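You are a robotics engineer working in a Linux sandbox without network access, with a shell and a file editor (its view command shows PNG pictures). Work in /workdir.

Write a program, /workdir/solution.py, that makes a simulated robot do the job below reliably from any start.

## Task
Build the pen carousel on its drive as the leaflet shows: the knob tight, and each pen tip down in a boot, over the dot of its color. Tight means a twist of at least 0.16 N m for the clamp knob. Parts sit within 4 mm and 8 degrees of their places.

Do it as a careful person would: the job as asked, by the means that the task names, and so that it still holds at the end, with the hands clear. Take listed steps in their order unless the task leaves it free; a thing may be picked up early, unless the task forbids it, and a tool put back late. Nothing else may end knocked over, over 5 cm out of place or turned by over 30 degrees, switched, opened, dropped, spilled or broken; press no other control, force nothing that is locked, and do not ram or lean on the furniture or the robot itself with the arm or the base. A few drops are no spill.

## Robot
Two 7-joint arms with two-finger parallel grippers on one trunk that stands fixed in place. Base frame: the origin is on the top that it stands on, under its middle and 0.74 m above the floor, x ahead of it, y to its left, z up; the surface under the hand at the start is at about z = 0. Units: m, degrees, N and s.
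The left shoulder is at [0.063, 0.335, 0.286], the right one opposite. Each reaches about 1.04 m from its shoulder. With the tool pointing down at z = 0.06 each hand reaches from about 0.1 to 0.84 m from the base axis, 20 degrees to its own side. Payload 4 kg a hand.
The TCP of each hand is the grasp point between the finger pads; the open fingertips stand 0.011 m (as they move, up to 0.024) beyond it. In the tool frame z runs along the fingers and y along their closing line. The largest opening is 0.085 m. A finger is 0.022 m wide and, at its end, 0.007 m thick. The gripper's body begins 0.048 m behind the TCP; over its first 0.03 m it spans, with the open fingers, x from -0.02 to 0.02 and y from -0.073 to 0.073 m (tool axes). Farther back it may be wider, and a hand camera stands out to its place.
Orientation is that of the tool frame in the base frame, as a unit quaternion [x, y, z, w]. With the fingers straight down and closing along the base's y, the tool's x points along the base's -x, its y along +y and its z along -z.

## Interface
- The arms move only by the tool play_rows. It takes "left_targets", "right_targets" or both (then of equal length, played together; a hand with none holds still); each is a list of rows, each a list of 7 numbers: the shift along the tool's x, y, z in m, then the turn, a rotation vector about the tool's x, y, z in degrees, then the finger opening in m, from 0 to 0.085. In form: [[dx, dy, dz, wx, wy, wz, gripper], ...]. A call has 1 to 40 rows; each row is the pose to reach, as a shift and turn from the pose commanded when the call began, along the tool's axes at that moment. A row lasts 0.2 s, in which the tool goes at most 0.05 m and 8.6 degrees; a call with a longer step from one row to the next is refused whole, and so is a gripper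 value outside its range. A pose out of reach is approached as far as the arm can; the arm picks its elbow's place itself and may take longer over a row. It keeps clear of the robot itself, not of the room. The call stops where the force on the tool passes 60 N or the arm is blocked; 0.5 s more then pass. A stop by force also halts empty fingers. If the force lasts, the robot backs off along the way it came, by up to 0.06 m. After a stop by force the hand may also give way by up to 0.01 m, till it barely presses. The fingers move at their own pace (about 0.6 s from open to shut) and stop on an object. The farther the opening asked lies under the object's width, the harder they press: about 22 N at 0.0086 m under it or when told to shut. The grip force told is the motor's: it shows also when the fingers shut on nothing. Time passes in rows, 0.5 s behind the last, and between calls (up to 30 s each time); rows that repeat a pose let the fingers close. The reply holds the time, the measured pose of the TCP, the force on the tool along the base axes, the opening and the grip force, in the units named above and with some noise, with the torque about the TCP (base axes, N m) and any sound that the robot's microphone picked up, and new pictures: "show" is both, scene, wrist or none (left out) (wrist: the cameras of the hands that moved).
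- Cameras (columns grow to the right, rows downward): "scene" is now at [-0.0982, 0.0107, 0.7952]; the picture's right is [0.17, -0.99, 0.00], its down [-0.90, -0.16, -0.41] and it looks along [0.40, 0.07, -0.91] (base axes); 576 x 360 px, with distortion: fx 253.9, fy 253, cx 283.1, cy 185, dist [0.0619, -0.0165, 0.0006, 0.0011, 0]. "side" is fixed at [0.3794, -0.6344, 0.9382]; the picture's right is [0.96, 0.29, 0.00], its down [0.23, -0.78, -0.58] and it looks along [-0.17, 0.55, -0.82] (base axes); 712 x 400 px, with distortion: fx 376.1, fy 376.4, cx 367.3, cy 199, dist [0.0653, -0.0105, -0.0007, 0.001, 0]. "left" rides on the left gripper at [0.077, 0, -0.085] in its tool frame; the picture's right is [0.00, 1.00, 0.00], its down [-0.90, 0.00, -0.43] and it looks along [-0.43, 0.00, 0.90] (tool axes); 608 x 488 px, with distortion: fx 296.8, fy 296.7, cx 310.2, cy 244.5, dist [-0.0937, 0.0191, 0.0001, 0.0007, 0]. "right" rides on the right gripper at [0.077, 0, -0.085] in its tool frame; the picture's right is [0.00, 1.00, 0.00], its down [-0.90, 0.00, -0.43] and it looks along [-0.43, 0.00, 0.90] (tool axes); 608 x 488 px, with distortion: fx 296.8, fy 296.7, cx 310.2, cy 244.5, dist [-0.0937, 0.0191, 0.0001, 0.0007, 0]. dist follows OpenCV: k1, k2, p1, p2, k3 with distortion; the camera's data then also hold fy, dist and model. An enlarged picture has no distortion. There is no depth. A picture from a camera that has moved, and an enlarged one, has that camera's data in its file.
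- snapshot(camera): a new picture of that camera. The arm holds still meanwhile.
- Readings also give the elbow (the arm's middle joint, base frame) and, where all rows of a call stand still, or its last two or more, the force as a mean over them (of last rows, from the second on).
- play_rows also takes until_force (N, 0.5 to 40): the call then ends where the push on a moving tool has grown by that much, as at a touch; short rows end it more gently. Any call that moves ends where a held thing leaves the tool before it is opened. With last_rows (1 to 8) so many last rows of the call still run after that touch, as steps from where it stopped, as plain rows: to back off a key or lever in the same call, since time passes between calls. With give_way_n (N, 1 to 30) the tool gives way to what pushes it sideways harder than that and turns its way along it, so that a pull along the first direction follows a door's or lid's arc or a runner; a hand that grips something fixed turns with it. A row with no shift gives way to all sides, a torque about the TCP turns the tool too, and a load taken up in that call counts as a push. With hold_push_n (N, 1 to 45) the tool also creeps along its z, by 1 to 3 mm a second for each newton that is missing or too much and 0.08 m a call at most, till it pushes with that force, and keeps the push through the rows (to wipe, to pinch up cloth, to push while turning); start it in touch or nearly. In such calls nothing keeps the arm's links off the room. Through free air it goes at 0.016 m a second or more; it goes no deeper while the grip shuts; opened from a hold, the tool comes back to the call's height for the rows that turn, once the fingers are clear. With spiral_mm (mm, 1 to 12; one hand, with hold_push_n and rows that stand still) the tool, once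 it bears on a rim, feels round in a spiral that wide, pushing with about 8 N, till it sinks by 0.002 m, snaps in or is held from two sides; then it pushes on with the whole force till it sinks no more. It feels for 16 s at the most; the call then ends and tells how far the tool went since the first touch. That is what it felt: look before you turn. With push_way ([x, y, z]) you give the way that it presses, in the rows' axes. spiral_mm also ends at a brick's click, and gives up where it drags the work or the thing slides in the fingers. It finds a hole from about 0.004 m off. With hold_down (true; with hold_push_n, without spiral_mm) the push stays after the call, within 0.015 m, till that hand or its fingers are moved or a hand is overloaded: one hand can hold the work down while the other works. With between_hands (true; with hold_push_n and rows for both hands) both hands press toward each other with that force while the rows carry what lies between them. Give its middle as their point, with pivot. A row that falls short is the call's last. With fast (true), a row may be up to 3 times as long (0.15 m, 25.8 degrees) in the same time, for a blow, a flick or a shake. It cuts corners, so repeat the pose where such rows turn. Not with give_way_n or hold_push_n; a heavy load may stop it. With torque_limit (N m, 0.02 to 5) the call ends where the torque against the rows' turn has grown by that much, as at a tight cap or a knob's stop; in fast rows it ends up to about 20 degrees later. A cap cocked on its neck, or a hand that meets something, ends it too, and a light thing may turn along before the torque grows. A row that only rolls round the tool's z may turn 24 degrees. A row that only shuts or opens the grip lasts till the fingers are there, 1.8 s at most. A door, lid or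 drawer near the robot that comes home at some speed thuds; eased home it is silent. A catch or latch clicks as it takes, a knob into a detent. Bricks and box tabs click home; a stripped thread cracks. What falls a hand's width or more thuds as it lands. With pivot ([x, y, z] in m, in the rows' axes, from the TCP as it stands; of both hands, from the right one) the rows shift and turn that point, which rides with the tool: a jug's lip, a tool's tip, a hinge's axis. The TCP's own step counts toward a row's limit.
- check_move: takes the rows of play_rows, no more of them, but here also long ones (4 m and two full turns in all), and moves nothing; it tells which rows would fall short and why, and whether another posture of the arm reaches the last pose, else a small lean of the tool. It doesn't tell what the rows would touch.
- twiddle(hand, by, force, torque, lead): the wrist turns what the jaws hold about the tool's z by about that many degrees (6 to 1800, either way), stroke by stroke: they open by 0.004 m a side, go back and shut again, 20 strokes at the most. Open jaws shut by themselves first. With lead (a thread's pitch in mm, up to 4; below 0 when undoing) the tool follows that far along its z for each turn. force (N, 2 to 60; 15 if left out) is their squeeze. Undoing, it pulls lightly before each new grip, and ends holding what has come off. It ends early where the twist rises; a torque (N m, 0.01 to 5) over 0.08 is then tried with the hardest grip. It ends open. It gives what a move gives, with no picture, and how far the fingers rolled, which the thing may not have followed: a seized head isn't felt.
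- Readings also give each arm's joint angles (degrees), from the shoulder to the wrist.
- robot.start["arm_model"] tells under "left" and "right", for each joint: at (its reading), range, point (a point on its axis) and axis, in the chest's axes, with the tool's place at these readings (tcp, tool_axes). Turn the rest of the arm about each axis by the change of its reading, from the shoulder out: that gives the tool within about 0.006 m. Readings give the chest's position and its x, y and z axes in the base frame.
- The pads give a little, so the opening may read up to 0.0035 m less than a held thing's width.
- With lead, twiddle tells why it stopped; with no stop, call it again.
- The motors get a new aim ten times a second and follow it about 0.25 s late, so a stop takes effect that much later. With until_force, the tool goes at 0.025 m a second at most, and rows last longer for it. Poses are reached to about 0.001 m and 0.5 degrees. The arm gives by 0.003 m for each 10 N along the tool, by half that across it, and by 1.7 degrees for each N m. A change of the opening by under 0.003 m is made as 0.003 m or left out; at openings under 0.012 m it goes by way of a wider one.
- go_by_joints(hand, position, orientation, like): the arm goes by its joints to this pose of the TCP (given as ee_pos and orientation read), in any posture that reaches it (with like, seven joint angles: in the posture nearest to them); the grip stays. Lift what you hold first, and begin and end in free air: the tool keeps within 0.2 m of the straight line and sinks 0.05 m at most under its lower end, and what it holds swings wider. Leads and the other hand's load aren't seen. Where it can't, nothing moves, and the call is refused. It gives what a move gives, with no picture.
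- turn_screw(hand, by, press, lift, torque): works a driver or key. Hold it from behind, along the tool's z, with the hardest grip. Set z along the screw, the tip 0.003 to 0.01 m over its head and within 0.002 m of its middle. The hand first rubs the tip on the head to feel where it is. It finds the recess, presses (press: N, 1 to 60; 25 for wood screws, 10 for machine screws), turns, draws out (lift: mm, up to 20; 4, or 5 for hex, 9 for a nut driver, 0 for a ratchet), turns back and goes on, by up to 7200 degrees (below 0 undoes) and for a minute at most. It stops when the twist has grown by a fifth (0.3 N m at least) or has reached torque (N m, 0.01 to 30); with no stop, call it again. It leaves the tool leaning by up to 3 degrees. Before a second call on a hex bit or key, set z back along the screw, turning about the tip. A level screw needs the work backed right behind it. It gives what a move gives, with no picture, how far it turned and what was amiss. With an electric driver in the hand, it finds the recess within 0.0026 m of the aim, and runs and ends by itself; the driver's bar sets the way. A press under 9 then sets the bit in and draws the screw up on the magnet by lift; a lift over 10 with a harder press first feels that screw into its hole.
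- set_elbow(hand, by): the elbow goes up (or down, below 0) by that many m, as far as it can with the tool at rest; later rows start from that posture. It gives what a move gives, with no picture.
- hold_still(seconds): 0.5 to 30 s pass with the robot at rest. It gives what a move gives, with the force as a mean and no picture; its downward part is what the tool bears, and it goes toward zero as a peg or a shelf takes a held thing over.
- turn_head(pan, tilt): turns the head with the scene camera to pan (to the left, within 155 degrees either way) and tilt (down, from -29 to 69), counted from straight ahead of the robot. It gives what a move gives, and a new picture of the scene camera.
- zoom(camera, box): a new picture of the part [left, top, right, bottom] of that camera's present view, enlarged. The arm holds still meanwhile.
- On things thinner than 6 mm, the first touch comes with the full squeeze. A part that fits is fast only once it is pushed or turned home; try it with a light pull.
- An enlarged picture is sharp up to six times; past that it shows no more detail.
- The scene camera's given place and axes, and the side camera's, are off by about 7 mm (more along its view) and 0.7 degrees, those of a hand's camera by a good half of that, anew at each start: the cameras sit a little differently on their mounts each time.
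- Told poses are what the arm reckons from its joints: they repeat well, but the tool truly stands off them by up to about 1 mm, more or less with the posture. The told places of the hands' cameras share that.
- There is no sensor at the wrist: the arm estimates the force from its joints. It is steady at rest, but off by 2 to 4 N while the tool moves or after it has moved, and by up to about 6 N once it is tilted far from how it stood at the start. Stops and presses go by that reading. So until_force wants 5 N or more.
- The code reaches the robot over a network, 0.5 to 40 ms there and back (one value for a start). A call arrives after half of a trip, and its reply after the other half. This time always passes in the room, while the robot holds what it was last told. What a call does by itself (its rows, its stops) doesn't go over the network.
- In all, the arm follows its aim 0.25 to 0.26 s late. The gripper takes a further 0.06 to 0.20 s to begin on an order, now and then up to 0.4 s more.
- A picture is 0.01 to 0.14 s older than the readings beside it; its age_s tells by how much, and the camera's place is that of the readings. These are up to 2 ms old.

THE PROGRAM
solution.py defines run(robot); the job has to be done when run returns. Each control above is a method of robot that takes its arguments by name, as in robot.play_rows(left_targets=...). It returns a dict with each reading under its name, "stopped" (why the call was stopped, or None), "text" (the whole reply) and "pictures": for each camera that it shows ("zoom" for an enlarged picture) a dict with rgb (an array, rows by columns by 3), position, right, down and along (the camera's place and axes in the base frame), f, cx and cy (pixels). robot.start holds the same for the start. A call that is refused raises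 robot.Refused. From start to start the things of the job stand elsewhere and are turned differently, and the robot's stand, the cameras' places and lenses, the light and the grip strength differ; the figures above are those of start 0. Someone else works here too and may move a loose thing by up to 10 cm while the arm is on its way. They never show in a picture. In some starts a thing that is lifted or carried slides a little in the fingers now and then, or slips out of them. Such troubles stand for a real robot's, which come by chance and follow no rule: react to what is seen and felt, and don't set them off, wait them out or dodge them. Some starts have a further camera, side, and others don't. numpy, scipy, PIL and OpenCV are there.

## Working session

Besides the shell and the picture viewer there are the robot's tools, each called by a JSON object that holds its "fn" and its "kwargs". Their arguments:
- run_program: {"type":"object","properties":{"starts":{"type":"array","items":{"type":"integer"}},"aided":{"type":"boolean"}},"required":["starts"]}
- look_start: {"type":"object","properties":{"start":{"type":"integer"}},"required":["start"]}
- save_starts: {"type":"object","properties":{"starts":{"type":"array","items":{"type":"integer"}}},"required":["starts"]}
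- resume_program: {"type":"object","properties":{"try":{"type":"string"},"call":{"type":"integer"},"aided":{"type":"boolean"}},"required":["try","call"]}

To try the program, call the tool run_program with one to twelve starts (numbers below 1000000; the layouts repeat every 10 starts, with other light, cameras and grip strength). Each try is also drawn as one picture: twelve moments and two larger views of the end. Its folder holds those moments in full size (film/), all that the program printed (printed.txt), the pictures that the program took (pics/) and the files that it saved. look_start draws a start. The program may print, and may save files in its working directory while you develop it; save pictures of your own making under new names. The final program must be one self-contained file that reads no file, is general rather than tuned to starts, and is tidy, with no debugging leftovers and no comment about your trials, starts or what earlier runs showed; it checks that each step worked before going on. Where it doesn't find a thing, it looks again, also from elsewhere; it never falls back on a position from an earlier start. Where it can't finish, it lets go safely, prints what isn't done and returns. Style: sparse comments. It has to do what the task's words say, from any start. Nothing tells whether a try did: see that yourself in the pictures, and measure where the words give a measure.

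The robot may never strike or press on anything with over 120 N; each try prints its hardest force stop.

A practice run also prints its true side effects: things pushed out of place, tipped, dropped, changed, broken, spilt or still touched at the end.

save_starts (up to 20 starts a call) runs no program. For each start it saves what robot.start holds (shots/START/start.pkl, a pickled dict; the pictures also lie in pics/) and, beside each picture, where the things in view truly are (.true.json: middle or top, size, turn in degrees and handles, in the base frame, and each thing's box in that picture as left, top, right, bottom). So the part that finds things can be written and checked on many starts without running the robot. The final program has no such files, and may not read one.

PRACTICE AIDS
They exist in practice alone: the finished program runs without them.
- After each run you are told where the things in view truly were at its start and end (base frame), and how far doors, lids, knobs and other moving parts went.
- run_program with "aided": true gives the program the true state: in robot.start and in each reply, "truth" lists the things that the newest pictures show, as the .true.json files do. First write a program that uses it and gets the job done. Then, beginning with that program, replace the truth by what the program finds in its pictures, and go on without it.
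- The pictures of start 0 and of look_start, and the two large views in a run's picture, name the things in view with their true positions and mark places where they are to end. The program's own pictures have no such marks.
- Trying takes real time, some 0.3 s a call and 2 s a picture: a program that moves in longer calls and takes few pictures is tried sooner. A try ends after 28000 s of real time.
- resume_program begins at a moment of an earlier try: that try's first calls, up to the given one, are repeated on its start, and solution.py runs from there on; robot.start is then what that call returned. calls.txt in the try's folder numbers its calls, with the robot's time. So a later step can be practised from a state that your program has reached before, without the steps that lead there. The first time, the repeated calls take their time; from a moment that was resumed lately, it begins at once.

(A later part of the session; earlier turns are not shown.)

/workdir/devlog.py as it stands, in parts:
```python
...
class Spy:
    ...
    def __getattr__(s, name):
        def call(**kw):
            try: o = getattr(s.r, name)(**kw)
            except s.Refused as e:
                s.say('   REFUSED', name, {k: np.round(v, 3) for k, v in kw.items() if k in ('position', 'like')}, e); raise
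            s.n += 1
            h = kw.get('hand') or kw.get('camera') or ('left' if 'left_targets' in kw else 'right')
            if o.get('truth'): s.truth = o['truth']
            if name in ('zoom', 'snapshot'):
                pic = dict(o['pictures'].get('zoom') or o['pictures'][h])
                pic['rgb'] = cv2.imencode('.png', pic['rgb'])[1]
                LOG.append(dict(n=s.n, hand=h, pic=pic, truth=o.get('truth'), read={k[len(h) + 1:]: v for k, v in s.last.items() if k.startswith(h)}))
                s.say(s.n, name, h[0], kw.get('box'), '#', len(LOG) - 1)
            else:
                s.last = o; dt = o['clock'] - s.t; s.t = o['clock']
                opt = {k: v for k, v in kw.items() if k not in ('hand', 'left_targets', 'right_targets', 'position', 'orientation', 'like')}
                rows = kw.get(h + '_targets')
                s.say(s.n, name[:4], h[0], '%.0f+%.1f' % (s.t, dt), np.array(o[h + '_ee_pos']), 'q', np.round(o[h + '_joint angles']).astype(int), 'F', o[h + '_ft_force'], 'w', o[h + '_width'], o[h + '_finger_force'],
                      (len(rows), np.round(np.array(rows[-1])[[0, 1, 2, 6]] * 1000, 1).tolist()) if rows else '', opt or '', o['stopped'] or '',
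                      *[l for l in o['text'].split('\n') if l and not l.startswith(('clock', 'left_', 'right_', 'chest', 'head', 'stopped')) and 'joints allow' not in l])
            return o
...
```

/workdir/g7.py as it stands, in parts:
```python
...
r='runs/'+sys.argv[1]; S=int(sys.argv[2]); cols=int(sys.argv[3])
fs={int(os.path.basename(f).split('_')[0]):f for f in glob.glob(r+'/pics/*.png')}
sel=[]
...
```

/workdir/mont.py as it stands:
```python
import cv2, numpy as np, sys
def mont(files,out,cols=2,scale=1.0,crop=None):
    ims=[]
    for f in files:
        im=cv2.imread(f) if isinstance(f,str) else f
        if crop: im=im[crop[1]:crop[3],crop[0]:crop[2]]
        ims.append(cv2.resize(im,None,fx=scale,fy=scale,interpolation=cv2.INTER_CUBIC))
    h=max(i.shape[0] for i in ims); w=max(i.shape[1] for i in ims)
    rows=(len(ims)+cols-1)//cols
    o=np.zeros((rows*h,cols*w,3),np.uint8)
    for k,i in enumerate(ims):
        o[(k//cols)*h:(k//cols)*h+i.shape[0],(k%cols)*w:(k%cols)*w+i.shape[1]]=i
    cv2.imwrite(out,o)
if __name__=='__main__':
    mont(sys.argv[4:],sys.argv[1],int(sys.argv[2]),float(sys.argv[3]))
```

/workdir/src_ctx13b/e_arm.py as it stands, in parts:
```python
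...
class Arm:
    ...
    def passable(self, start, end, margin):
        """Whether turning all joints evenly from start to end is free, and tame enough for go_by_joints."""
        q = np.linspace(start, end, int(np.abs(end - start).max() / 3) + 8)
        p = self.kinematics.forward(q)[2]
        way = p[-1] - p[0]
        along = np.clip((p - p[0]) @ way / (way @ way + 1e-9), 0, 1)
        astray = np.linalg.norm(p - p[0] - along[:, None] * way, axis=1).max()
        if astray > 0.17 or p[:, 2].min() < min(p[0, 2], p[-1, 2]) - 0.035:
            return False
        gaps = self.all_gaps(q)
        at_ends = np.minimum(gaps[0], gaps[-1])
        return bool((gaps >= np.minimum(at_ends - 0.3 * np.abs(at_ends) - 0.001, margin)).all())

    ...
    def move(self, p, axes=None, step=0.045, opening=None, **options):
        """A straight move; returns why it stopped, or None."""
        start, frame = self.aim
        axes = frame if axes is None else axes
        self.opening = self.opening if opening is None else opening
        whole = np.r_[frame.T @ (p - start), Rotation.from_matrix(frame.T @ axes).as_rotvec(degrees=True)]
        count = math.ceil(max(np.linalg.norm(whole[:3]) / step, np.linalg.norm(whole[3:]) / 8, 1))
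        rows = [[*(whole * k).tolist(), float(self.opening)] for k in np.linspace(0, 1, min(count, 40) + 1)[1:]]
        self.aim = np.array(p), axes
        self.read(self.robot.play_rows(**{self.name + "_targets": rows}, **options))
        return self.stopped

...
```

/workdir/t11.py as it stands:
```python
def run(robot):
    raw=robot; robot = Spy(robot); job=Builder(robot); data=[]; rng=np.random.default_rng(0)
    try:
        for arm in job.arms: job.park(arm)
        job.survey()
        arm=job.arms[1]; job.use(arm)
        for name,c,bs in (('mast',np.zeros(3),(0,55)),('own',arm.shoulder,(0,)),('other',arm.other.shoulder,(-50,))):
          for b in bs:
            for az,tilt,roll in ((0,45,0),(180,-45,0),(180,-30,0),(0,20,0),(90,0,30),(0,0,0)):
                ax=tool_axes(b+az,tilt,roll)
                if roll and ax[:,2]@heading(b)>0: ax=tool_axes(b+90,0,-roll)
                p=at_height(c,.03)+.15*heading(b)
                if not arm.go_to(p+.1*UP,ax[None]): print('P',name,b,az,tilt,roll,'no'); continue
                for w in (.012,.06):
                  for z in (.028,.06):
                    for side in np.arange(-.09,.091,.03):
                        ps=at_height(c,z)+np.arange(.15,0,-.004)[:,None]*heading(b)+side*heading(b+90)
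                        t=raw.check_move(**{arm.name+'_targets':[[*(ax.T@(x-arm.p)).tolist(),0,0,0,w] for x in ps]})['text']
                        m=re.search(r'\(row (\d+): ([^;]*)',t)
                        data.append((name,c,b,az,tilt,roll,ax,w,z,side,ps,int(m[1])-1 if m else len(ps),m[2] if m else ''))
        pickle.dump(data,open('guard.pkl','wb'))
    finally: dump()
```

View /workdir/runs/049_start170/film.png

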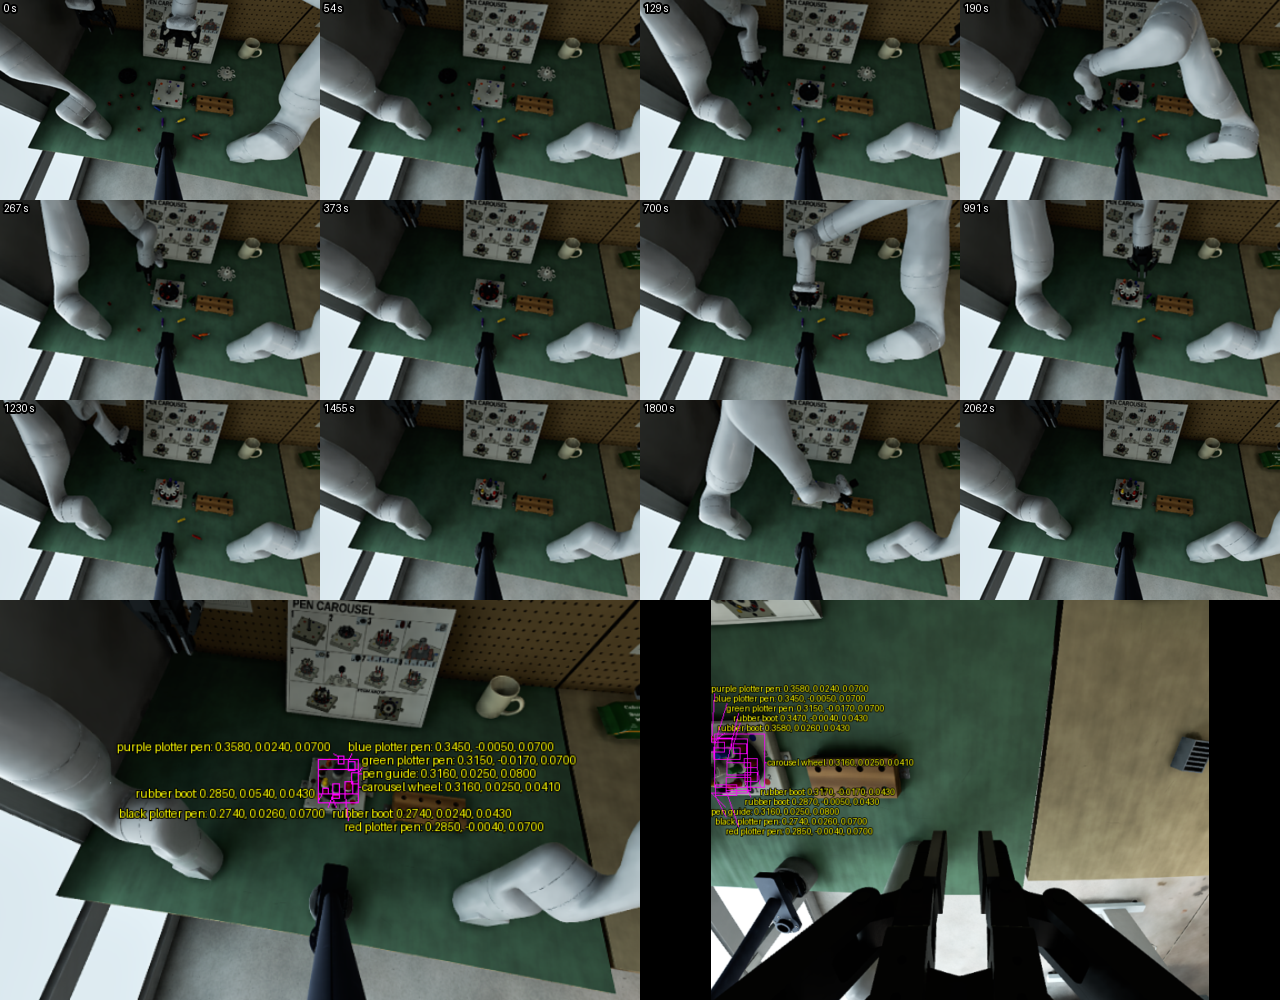

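```bash
cd /workdir && ls runs/049_start170/film; ls runs/049_start170/pics | grep png | tr '\n' ' ' | cut -c1-5000; echo; awk '{print $1,$2,$4}' runs/049_start170/calls.txt | awk '{if($3!=p){printf "%s@%d:%s ",$1,$2,$3}; p=$3}' | sed 's/go_by_joints/G/g;s/play_rows/P/g;s/zoom/Z/g;s/check_move/C/g;s/snapshot/S/g;s/twiddle/T/g' | cut -c1-9000
```

```text
00_0s.png
01_54s.png
02_129s.png
03_190s.png
04_267s.png
05_373s.png
06_700s.png
07_991s.png
08_1230s.png
09_1455s.png
10_1800s.png
11_2062s.png
000_left.png 000_right.png 000_scene.png 000_side.png 007_zoom.png 009_zoom.png 011_zoom.png 014_zoom.png 016_zoom.png 018_zoom.png 021_zoom.png 023_zoom.png 026_zoom.png 030_zoom.png 032_zoom.png 034_zoom.png 037_zoom.png 039_zoom.png 041_zoom.png 044_zoom.png 046_zoom.png 049_zoom.png 052_zoom.png 061_zoom.png 068_zoom.png 071_zoom.png 078_zoom.png 079_zoom.png 086_zoom.png 089_zoom.png 096_zoom.png 097_zoom.png 103_zoom.png 108_zoom.png 115_zoom.png 116_zoom.png 123_zoom.png 125_zoom.png 133_zoom.png 134_zoom.png 143_zoom.png 146_zoom.png 154_zoom.png 155_zoom.png 162_zoom.png 165_zoom.png 173_zoom.png 174_zoom.png 181_zoom.png 185_zoom.png 192_zoom.png 193_zoom.png 200_zoom.png 203_zoom.png 206_zoom.png 212_zoom.png 213_zoom.png 220_zoom.png 222_zoom.png 224_zoom.png 226_zoom.png 230_zoom.png 236_zoom.png 237_zoom.png 243_zoom.png 247_zoom.png 253_zoom.png 256_zoom.png 258_zoom.png 261_zoom.png 263_zoom.png 265_zoom.png 273_zoom.png 274_zoom.png 280_zoom.png 282_zoom.png 288_zoom.png 289_zoom.png 296_zoom.png 309_zoom.png 311_zoom.png 313_zoom.png 316_zoom.png 328_zoom.png 338_zoom.png 340_zoom.png 342_zoom.png 344_zoom.png 348_zoom.png 364_zoom.png 374_zoom.png 375_zoom.png 381_zoom.png 386_zoom.png 388_zoom.png 402_zoom.png 409_zoom.png 410_zoom.png 416_zoom.png 420_zoom.png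 423_zoom.png 425_zoom.png 427_zoom.png 429_zoom.png 431_zoom.png 440_zoom.png 442_zoom.png 444_zoom.png 457_zoom.png 459_zoom.png 462_zoom.png 464_zoom.png 467_zoom.png 469_zoom.png 471_zoom.png 474_zoom.png 477_zoom.png 479_zoom.png 481_zoom.png 483_zoom.png 490_zoom.png 491_zoom.png 497_zoom.png 500_zoom.png 513_zoom.png 515_zoom.png 523_zoom.png 524_zoom.png 530_zoom.png 532_zoom.png 534_zoom.png 536_zoom.png 539_zoom.png 545_zoom.png 546_zoom.png 552_zoom.png 555_zoom.png 563_zoom.png 564_zoom.png 570_zoom.png 574_zoom.png 587_zoom.png 596_zoom.png 598_zoom.png 601_zoom.png 604_zoom.png 609_zoom.png 611_zoom.png 613_zoom.png 622_zoom.png 623_zoom.png 631_zoom.png 637_zoom.png 638_zoom.png 644_zoom.png 647_zoom.png 661_zoom.png 669_zoom.png 670_zoom.png 676_zoom.png 678_zoom.png 680_zoom.png 682_zoom.png 684_zoom.png 686_zoom.png 689_zoom.png 691_zoom.png 693_zoom.png 695_zoom.png 697_zoom.png 699_zoom.png 701_zoom.png 703_zoom.png 706_zoom.png 708_zoom.png 710_zoom.png 712_zoom.png 714_zoom.png 716_zoom.png 718_zoom.png 720_zoom.png 722_zoom.png 724_zoom.png 726_zoom.png 728_zoom.png 730_zoom.png 733_zoom.png 736_zoom.png 738_zoom.png 740_zoom.png 742_zoom.png 744_zoom.png 747_zoom.png 749_zoom.png 751_zoom.png 753_zoom.png 755_zoom.png 757_zoom.png 759_zoom.png 761_zoom.png 764_zoom.png 766_zoom.png 769_zoom.png 772_zoom.png 774_zoom.png 776_zoom.png 779_zoom.png 781_zoom.png 783_zoom.png 785_zoom.png 787_zoom.png 789_zoom.png 791_zoom.png 793_zoom.png 795_zoom.png 797_zoom.png 799_zoom.png 802_zoom.png 804_zoom.png 806_zoom.png 812_zoom.png 813_zoom.png 817_zoom.png 824_zoom.png 827_zoom.png 830_zoom.png 832_zoom.png 835_zoom.png 837_zoom.png 839_zoom.png 841_zoom.png 843_zoom.png 845_zoom.png 847_zoom.png 849_zoom.png 851_zoom.png 853_zoom.png 855_zoom.png 857_zoom.png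 859_zoom.png 861_zoom.png 863_zoom.png 865_zoom.png 867_zoom.png 869_zoom.png 871_zoom.png 873_zoom.png 875_zoom.png 878_zoom.png 882_zoom.png 884_zoom.png 887_zoom.png 894_zoom.png 895_zoom.png 901_zoom.png 903_zoom.png 905_zoom.png 907_zoom.png 

1@8:G 5@17:Z 6@19:G 7@19:Z 8@20:G 9@20:Z 10@24:G 11@24:Z 12@26:G 13@26:Z 14@27:G 15@27:Z 16@35:G 17@35:Z 18@40:G 19@40:Z 20@46:G 21@46:Z 22@53:G 24@55:Z 25@56:G 26@56:Z 27@58:G 28@58:Z 29@61:G 30@61:Z 31@62:G 32@62:Z 33@64:G 34@64:Z 35@72:G 36@72:Z 37@76:G 38@76:Z 39@82:G 40@82:Z 41@100:G 42@100:Z 43@103:P 47@110:G 49@112:Z 50@113:P 55@121:Z 56@128:G 57@128:Z 58@130:P 62@138:G 63@138:Z 65@139:P 70@146:Z 71@153:G 72@153:Z 73@155:P 77@162:G 78@162:Z 80@163:P 85@170:Z 86@179:G 89@185:Z 90@187:P 94@194:G 95@194:Z 97@194:P 102@202:Z 103@205:G 104@205:Z 105@207:P 109@213:G 111@214:Z 113@215:P 120@230:Z 121@234:G 123@236:Z 124@238:P 128@244:G 130@245:Z 132@245:P 137@253:Z 138@261:G 140@264:Z 141@266:P 145@272:G 147@273:Z 149@274:P 154@281:Z 155@289:G 158@294:Z 159@296:P 163@304:G 164@304:Z 166@305:P 171@312:Z 172@319:G 174@326:Z 175@333:G 176@333:Z 177@336:P 181@344:G 182@344:Z 184@345:P 189@352:Z 190@354:G 191@354:Z 192@359:G 193@359:Z 194@364:G 195@364:Z 196@373:G 198@376:Z 199@378:P 203@385:G 204@385:Z 206@386:P 211@392:Z 212@397:G 214@398:Z 215@401:P 219@409:G 220@409:Z 221@412:P 222@415:G 223@415:Z 224@417:G 225@417:Z 226@422:G 227@422:Z 228@431:G 229@431:Z 230@440:G 231@440:Z 232@443:P 236@450:G 238@451:Z 240@452:P 245@458:Z 246@461:G 247@461:Z 248@462:P 252@468:G 253@468:Z 255@469:P 260@473:Z 261@474:P 262@479:G 263@481:P 264@544:T 268@670:P 269@672:G 270@672:Z 271@677:G 272@677:Z 273@683:G 274@683:Z 275@700:G 276@700:Z 277@702:P 281@710:G 283@716:P 287@725:G 288@725:Z 289@728:P 293@740:G 294@741:P 296@743:G 297@743:Z 298@745:G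 299@745:Z 300@750:G 301@750:Z 302@755:G 303@755:Z 304@784:G 306@788:Z 307@790:P 311@798:G 313@804:P 317@831:G 321@842:Z 322@845:P 326@852:G 331@861:Z 333@862:P 338@869:Z 339@889:G 342@898:Z 343@904:G 344@904:Z 345@906:P 349@916:G 351@924:P 355@932:G 357@936:Z 358@939:P 362@948:G 364@950:Z 366@951:P 371@958:Z 372@990:G 374@993:Z 375@994:P 376@997:G 377@997:Z 378@999:G 379@999:Z 380@1004:G 381@1004:Z 382@1010:G 383@1010:Z 384@1038:G 385@1038:Z 386@1051:P 393@1059:Z 394@1093:G 395@1093:Z 396@1099:G 397@1099:Z 398@1103:P 402@1110:G 404@1115:P 408@1122:G 409@1122:Z 410@1126:G 411@1126:Z 412@1128:P 413@1131:G 414@1131:Z 415@1133:G 416@1133:Z 417@1136:G 419@1139:Z 420@1148:G 421@1148:Z 422@1155:G 423@1155:Z 424@1159:G 426@1162:Z 427@1168:G 428@1168:Z 429@1172:G 430@1172:Z 431@1178:G 432@1178:Z 433@1182:G 434@1182:Z 435@1184:P 439@1192:G 441@1196:Z 443@1197:P 448@1204:Z 449@1208:G 451@1209:Z 452@1212:P 456@1220:G 458@1227:P 462@1234:G 463@1234:Z 464@1237:G 465@1237:Z 466@1240:P 470@1247:G 473@1254:Z 475@1255:P 480@1261:Z 481@1264:G 482@1264:Z 483@1269:G 484@1269:Z 485@1276:G 486@1276:Z 487@1299:G 488@1299:Z 489@1301:P 493@1318:G 494@1318:Z 496@1319:P 501@1326:Z 502@1336:G 504@1342:Z 505@1345:P 509@1352:G 511@1359:Z 513@1360:P 518@1367:Z 519@1374:G 521@1376:Z 522@1379:P 526@1387:G 527@1390:P 531@1399:G 534@1405:Z 535@1408:P 541@1420:G 543@1422:Z 544@1425:G 545@1425:Z 546@1428:G 548@1430:Z 549@1437:G 551@1441:Z 552@1455:G 555@1461:Z 556@1465:G 557@1465:Z 558@1469:G 559@1469:Z 560@1473:G 561@1474:P 565@1483:G 568@1486:Z 570@1488:G 572@1498:P 576@1504:G 577@1504:Z 578@1507:P 582@1517:G 583@1517:Z 585@1518:P 590@1525:Z 591@1528:G 593@1531:Z 594@1533:P 598@1546:G 599@1549:P 603@1557:G 606@1564:Z 607@1567:P 611@1576:G 613@1581:Z 615@1581:P 620@1589:Z 621@1592:G 622@1592:Z 623@1597:G 624@1597:Z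 625@1603:G 626@1603:Z 627@1607:G 628@1607:Z 629@1612:G 630@1612:Z 631@1618:G 632@1618:Z 633@1622:G 634@1622:Z 635@1626:G 636@1626:Z 637@1629:G 638@1629:Z 639@1635:G 640@1635:Z 641@1638:G 642@1638:Z 643@1640:G 644@1640:Z 645@1645:G 646@1645:Z 647@1647:G 649@1649:Z 650@1653:G 651@1653:Z 652@1658:G 653@1658:Z 654@1663:G 655@1663:Z 656@1670:G 657@1670:Z 658@1671:G 659@1671:Z 660@1673:G 661@1673:Z 662@1677:G 663@1677:Z 664@1678:G 665@1678:Z 666@1680:G 667@1680:Z 668@1685:G 669@1685:Z 670@1691:G 671@1691:Z 672@1695:G 673@1695:Z 674@1700:G 676@1702:Z 677@1707:G 678@1707:Z 679@1709:G 680@1710:Z 681@1714:G 682@1714:Z 683@1718:G 684@1718:Z 685@1725:G 686@1725:Z 687@1736:G 689@1737:Z 690@1739:G 691@1739:Z 692@1740:G 693@1740:Z 694@1744:G 695@1744:Z 696@1745:G 697@1745:Z 698@1746:G 699@1746:Z 700@1751:G 701@1751:Z 702@1757:G 703@1757:Z 704@1760:G 706@1765:Z 707@1769:G 708@1769:Z 709@1774:G 711@1777:Z 712@1779:G 714@1782:Z 715@1789:G 716@1789:Z 717@1793:G 718@1793:Z 719@1799:G 720@1799:Z 721@1804:G 722@1804:Z 723@1810:G 724@1810:Z 725@1816:G 726@1816:Z 727@1821:G 728@1821:Z 729@1825:G 730@1825:Z 731@1828:G 732@1828:Z 733@1835:G 734@1835:Z 735@1839:G 736@1839:Z 737@1841:G 738@1841:Z 739@1845:G 740@1845:Z 741@1854:G 743@1856:Z 744@1863:G 745@1863:Z 746@1866:G 747@1866:Z 748@1867:P 752@1873:G 753@1873:Z 755@1874:P 758@1877:Z 759@1881:G 760@1885:P 764@1893:G 765@1893:Z 766@1896:G 767@1896:Z 768@1898:P 769@1900:G 770@1900:Z 771@1902:G 772@1902:Z 773@1905:G 775@1907:Z 776@1913:G 777@1913:Z 778@1921:G 779@1921:Z 780@1922:G 781@1922:Z 782@1924:G 783@1924:Z 784@1926:G 785@1926:Z 786@1928:G 787@1928:Z 788@1930:G 789@1930:Z 790@1936:G 791@1936:Z 792@1941:G 793@1941:Z 794@1949:G 795@1949:Z 796@1956:G 797@1956:Z 798@1958:G 799@1958:Z 800@1964:G 801@1964:Z 802@1969:G 803@1969:Z 804@1976:G 805@1976:Z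 806@1979:G 807@1979:Z 808@1980:G 809@1980:Z 810@1983:G 811@1983:Z 812@1984:G 813@1984:Z 814@1986:G 815@1986:Z 816@1992:G 818@1994:Z 819@1996:G 821@2000:Z 822@2010:G 823@2010:Z 824@2016:G 826@2019:Z 827@2022:P 831@2032:G 833@2033:Z 835@2034:P 840@2041:Z 841@2043:G 842@2043:Z 843@2048:G 844@2048:Z 845@2054:G 846@2054:Z 847@2062:G 
```

```bash
cd /workdir && cat > g8.py <<'E'
import sys,glob,cv2,numpy as np,os
from mont import mont
r=sys.argv[1]; a,b=int(sys.argv[2]),int(sys.argv[3])
fs=sorted(glob.glob(r+'/pics/*.png'),key=lambda f:int(os.path.basename(f).split('_')[0]))
ims=[]
for f in fs[a:b]:
    im=cv2.imread(f); h,w=im.shape[:2]; im=im[:,(w-h)//2:(w+h)//2] if w>h else im
    im=cv2.resize((255*(im/255.)**.65).astype(np.uint8),(130,130),interpolation=cv2.INTER_AREA); cv2.putText(im,os.path.basename(f).split('_')[0],(3,14),0,.45,(0,255,255),1); ims.append(im)
mont(ims,sys.argv[4],14)
E
python3 g8.py runs/049_start170 70 260 v/b.png; python3 g8.py runs/049_start167 20 160 v/c.png
```

```text
(no output)
```

View /workdir/v/b.png

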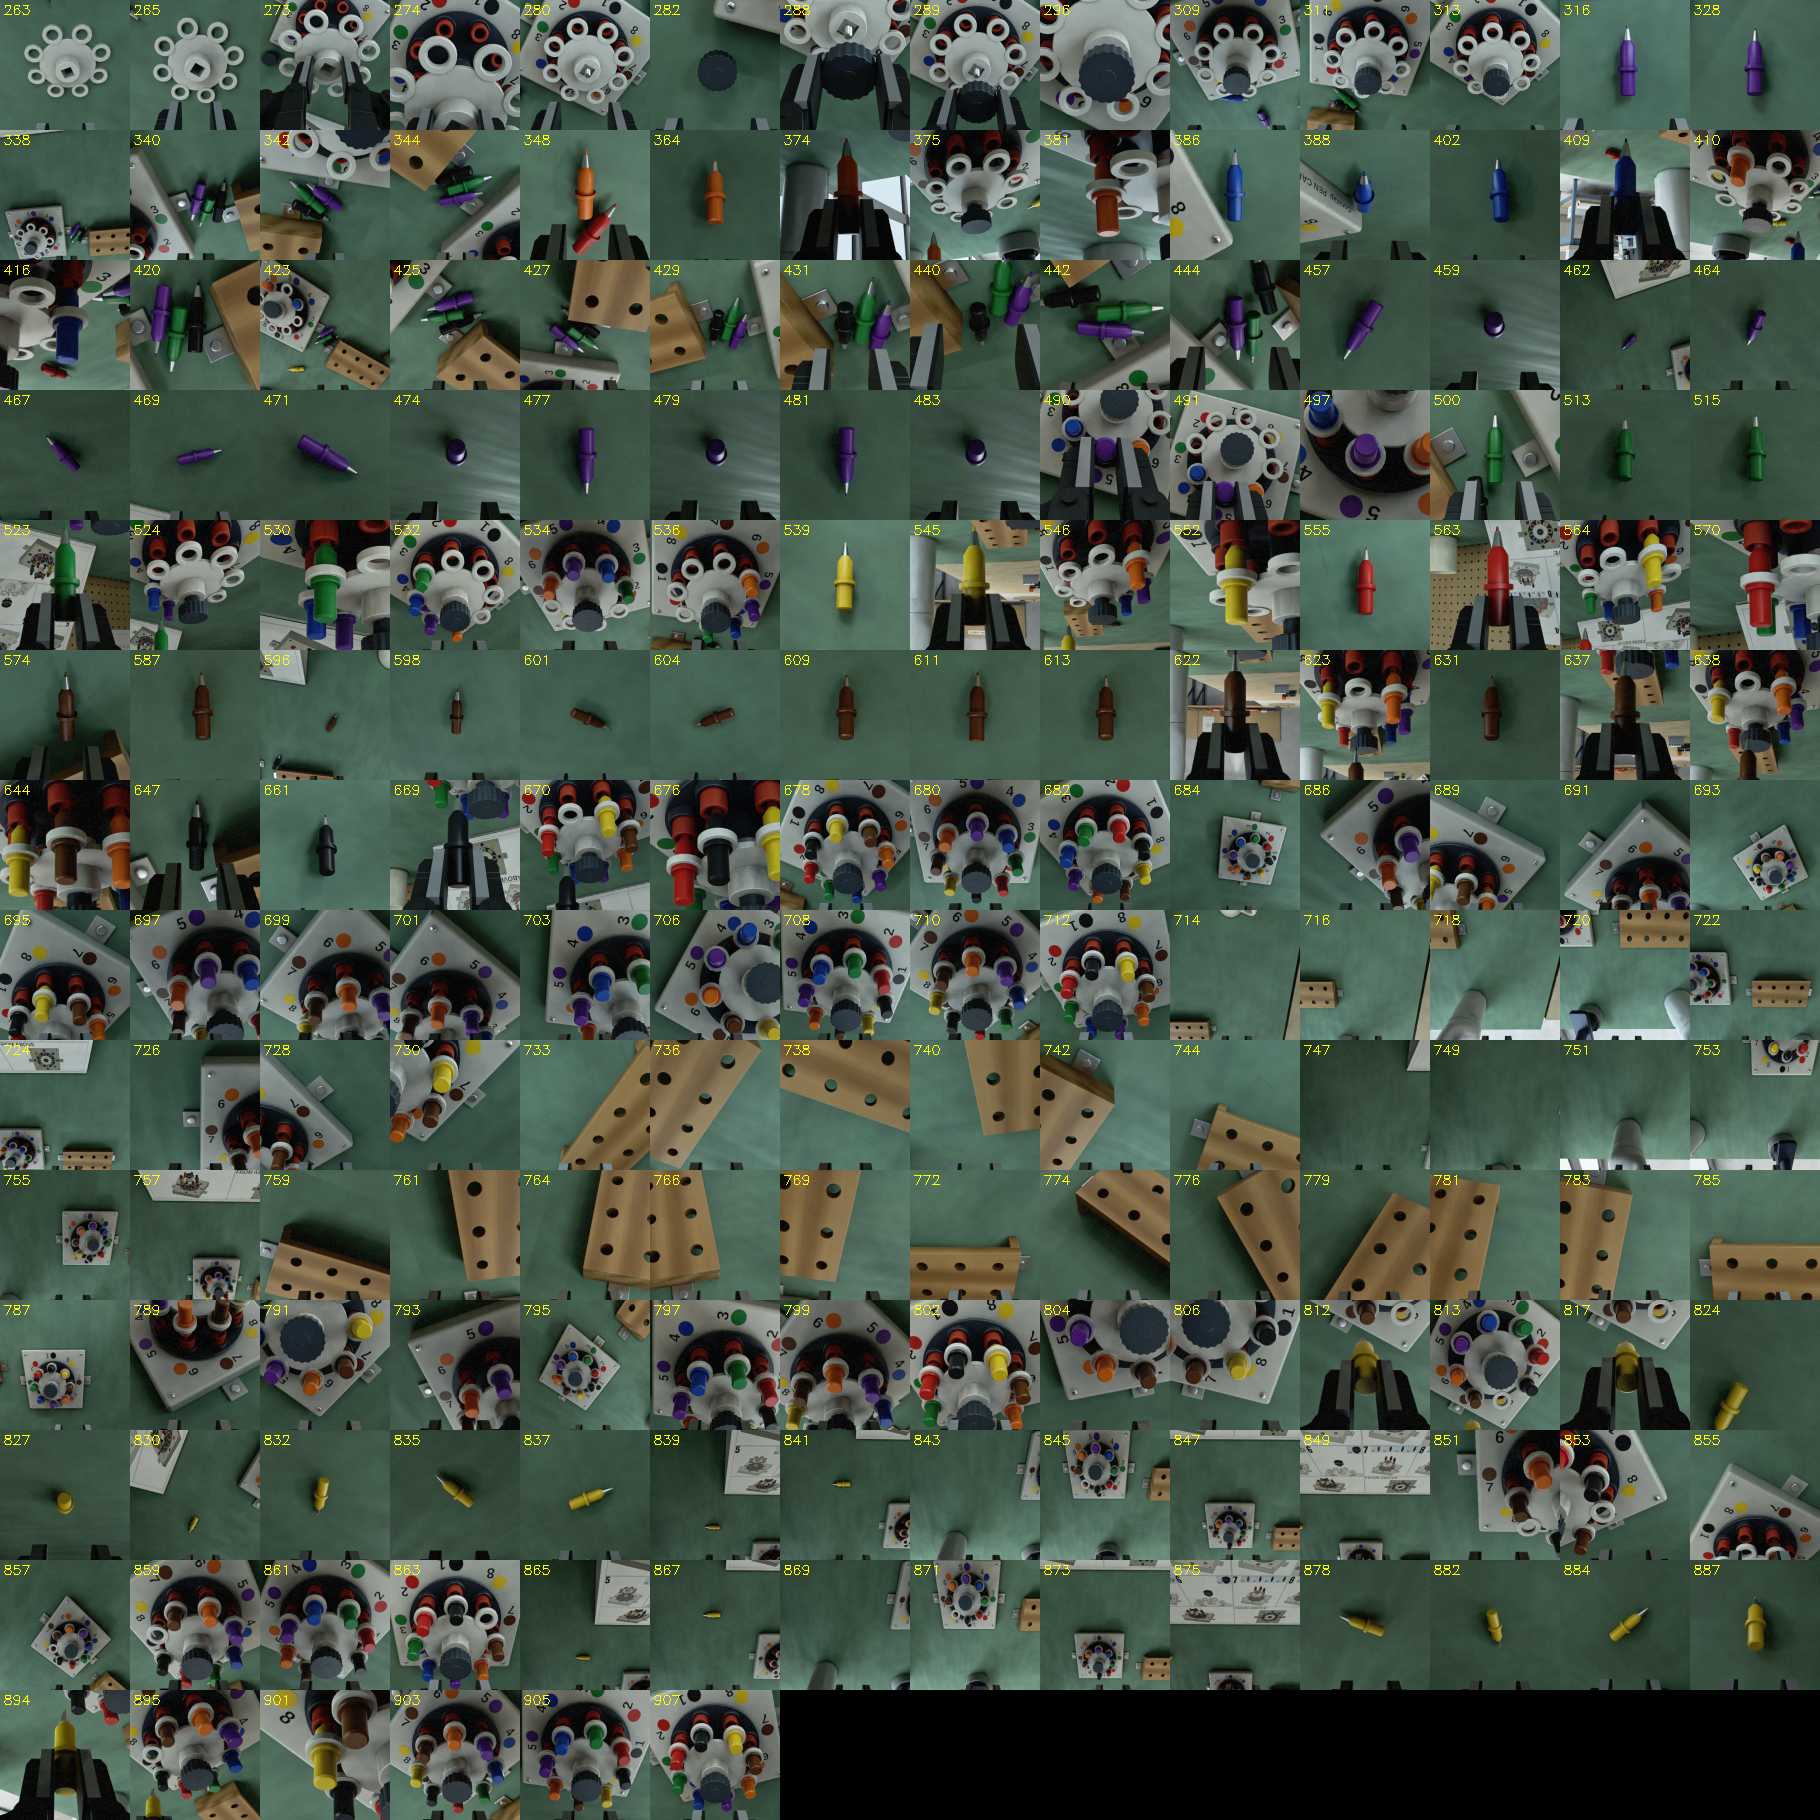

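View /workdir/v/c.png

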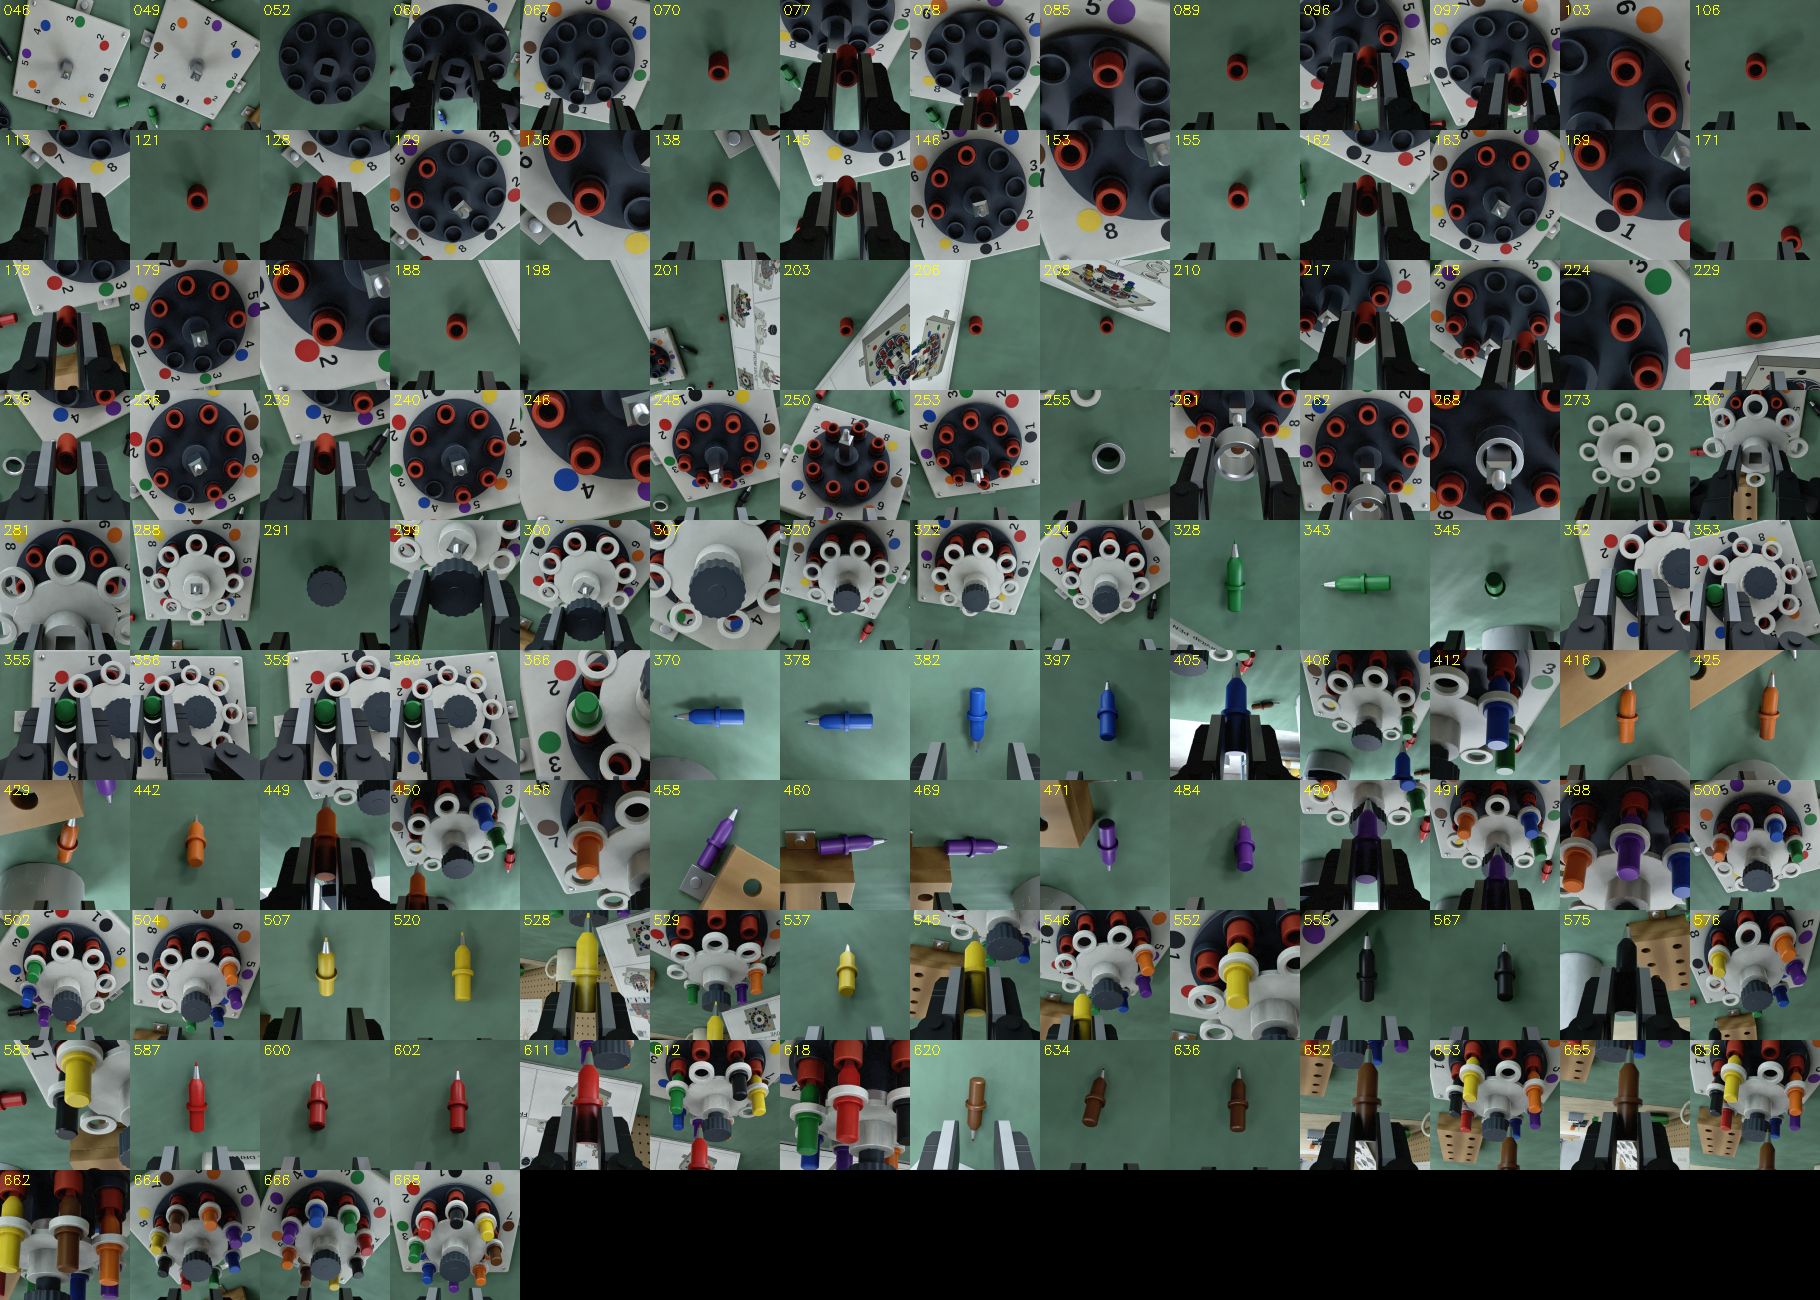

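```bash
cd /workdir && for s in 164 165 166 168 169 171 172 173; do python3 g8.py runs/049_start$s 22 160 v/m$s.png; done; python3 - <<'E'
import cv2,numpy as np
for n,(a,b) in enumerate([(164,165),(166,168),(169,171),(172,173)]):
    A=cv2.imread(f'/workdir/v/m{a}.png');B=cv2.imread(f'/workdir/v/m{b}.png')
    bar=np.full((8,A.shape[1],3),255,np.uint8)
    cv2.imwrite(f'/workdir/v/mm{n}.png',np.vstack([A,bar,B]))
E
sed -n 275,305p runs/049_start170/calls.txt | tr '\n' ';'
```

```text
275 700.0 s go_by_joints;276 700.0 s zoom;277 702.6 s play_rows;278 704.7 s play_rows;279 705.9 s play_rows;280 707.4 s play_rows;281 710.5 s go_by_joints;282 713.1 s go_by_joints;283 716.6 s play_rows;284 718.0 s play_rows;285 719.1 s play_rows;286 720.0 s play_rows;287 725.3 s go_by_joints;288 725.3 s zoom;289 728.1 s play_rows;290 730.2 s play_rows;291 731.3 s play_rows;292 732.8 s play_rows;293 740.7 s go_by_joints;294 741.6 s play_rows;295 742.3 s play_rows;296 743.9 s go_by_joints;297 743.9 s zoom;298 745.6 s go_by_joints;299 745.6 s zoom;300 750.2 s go_by_joints;301 750.3 s zoom;302 755.8 s go_by_joints;303 755.8 s zoom;304 784.4 s go_by_joints;305 788.1 s go_by_joints;
```

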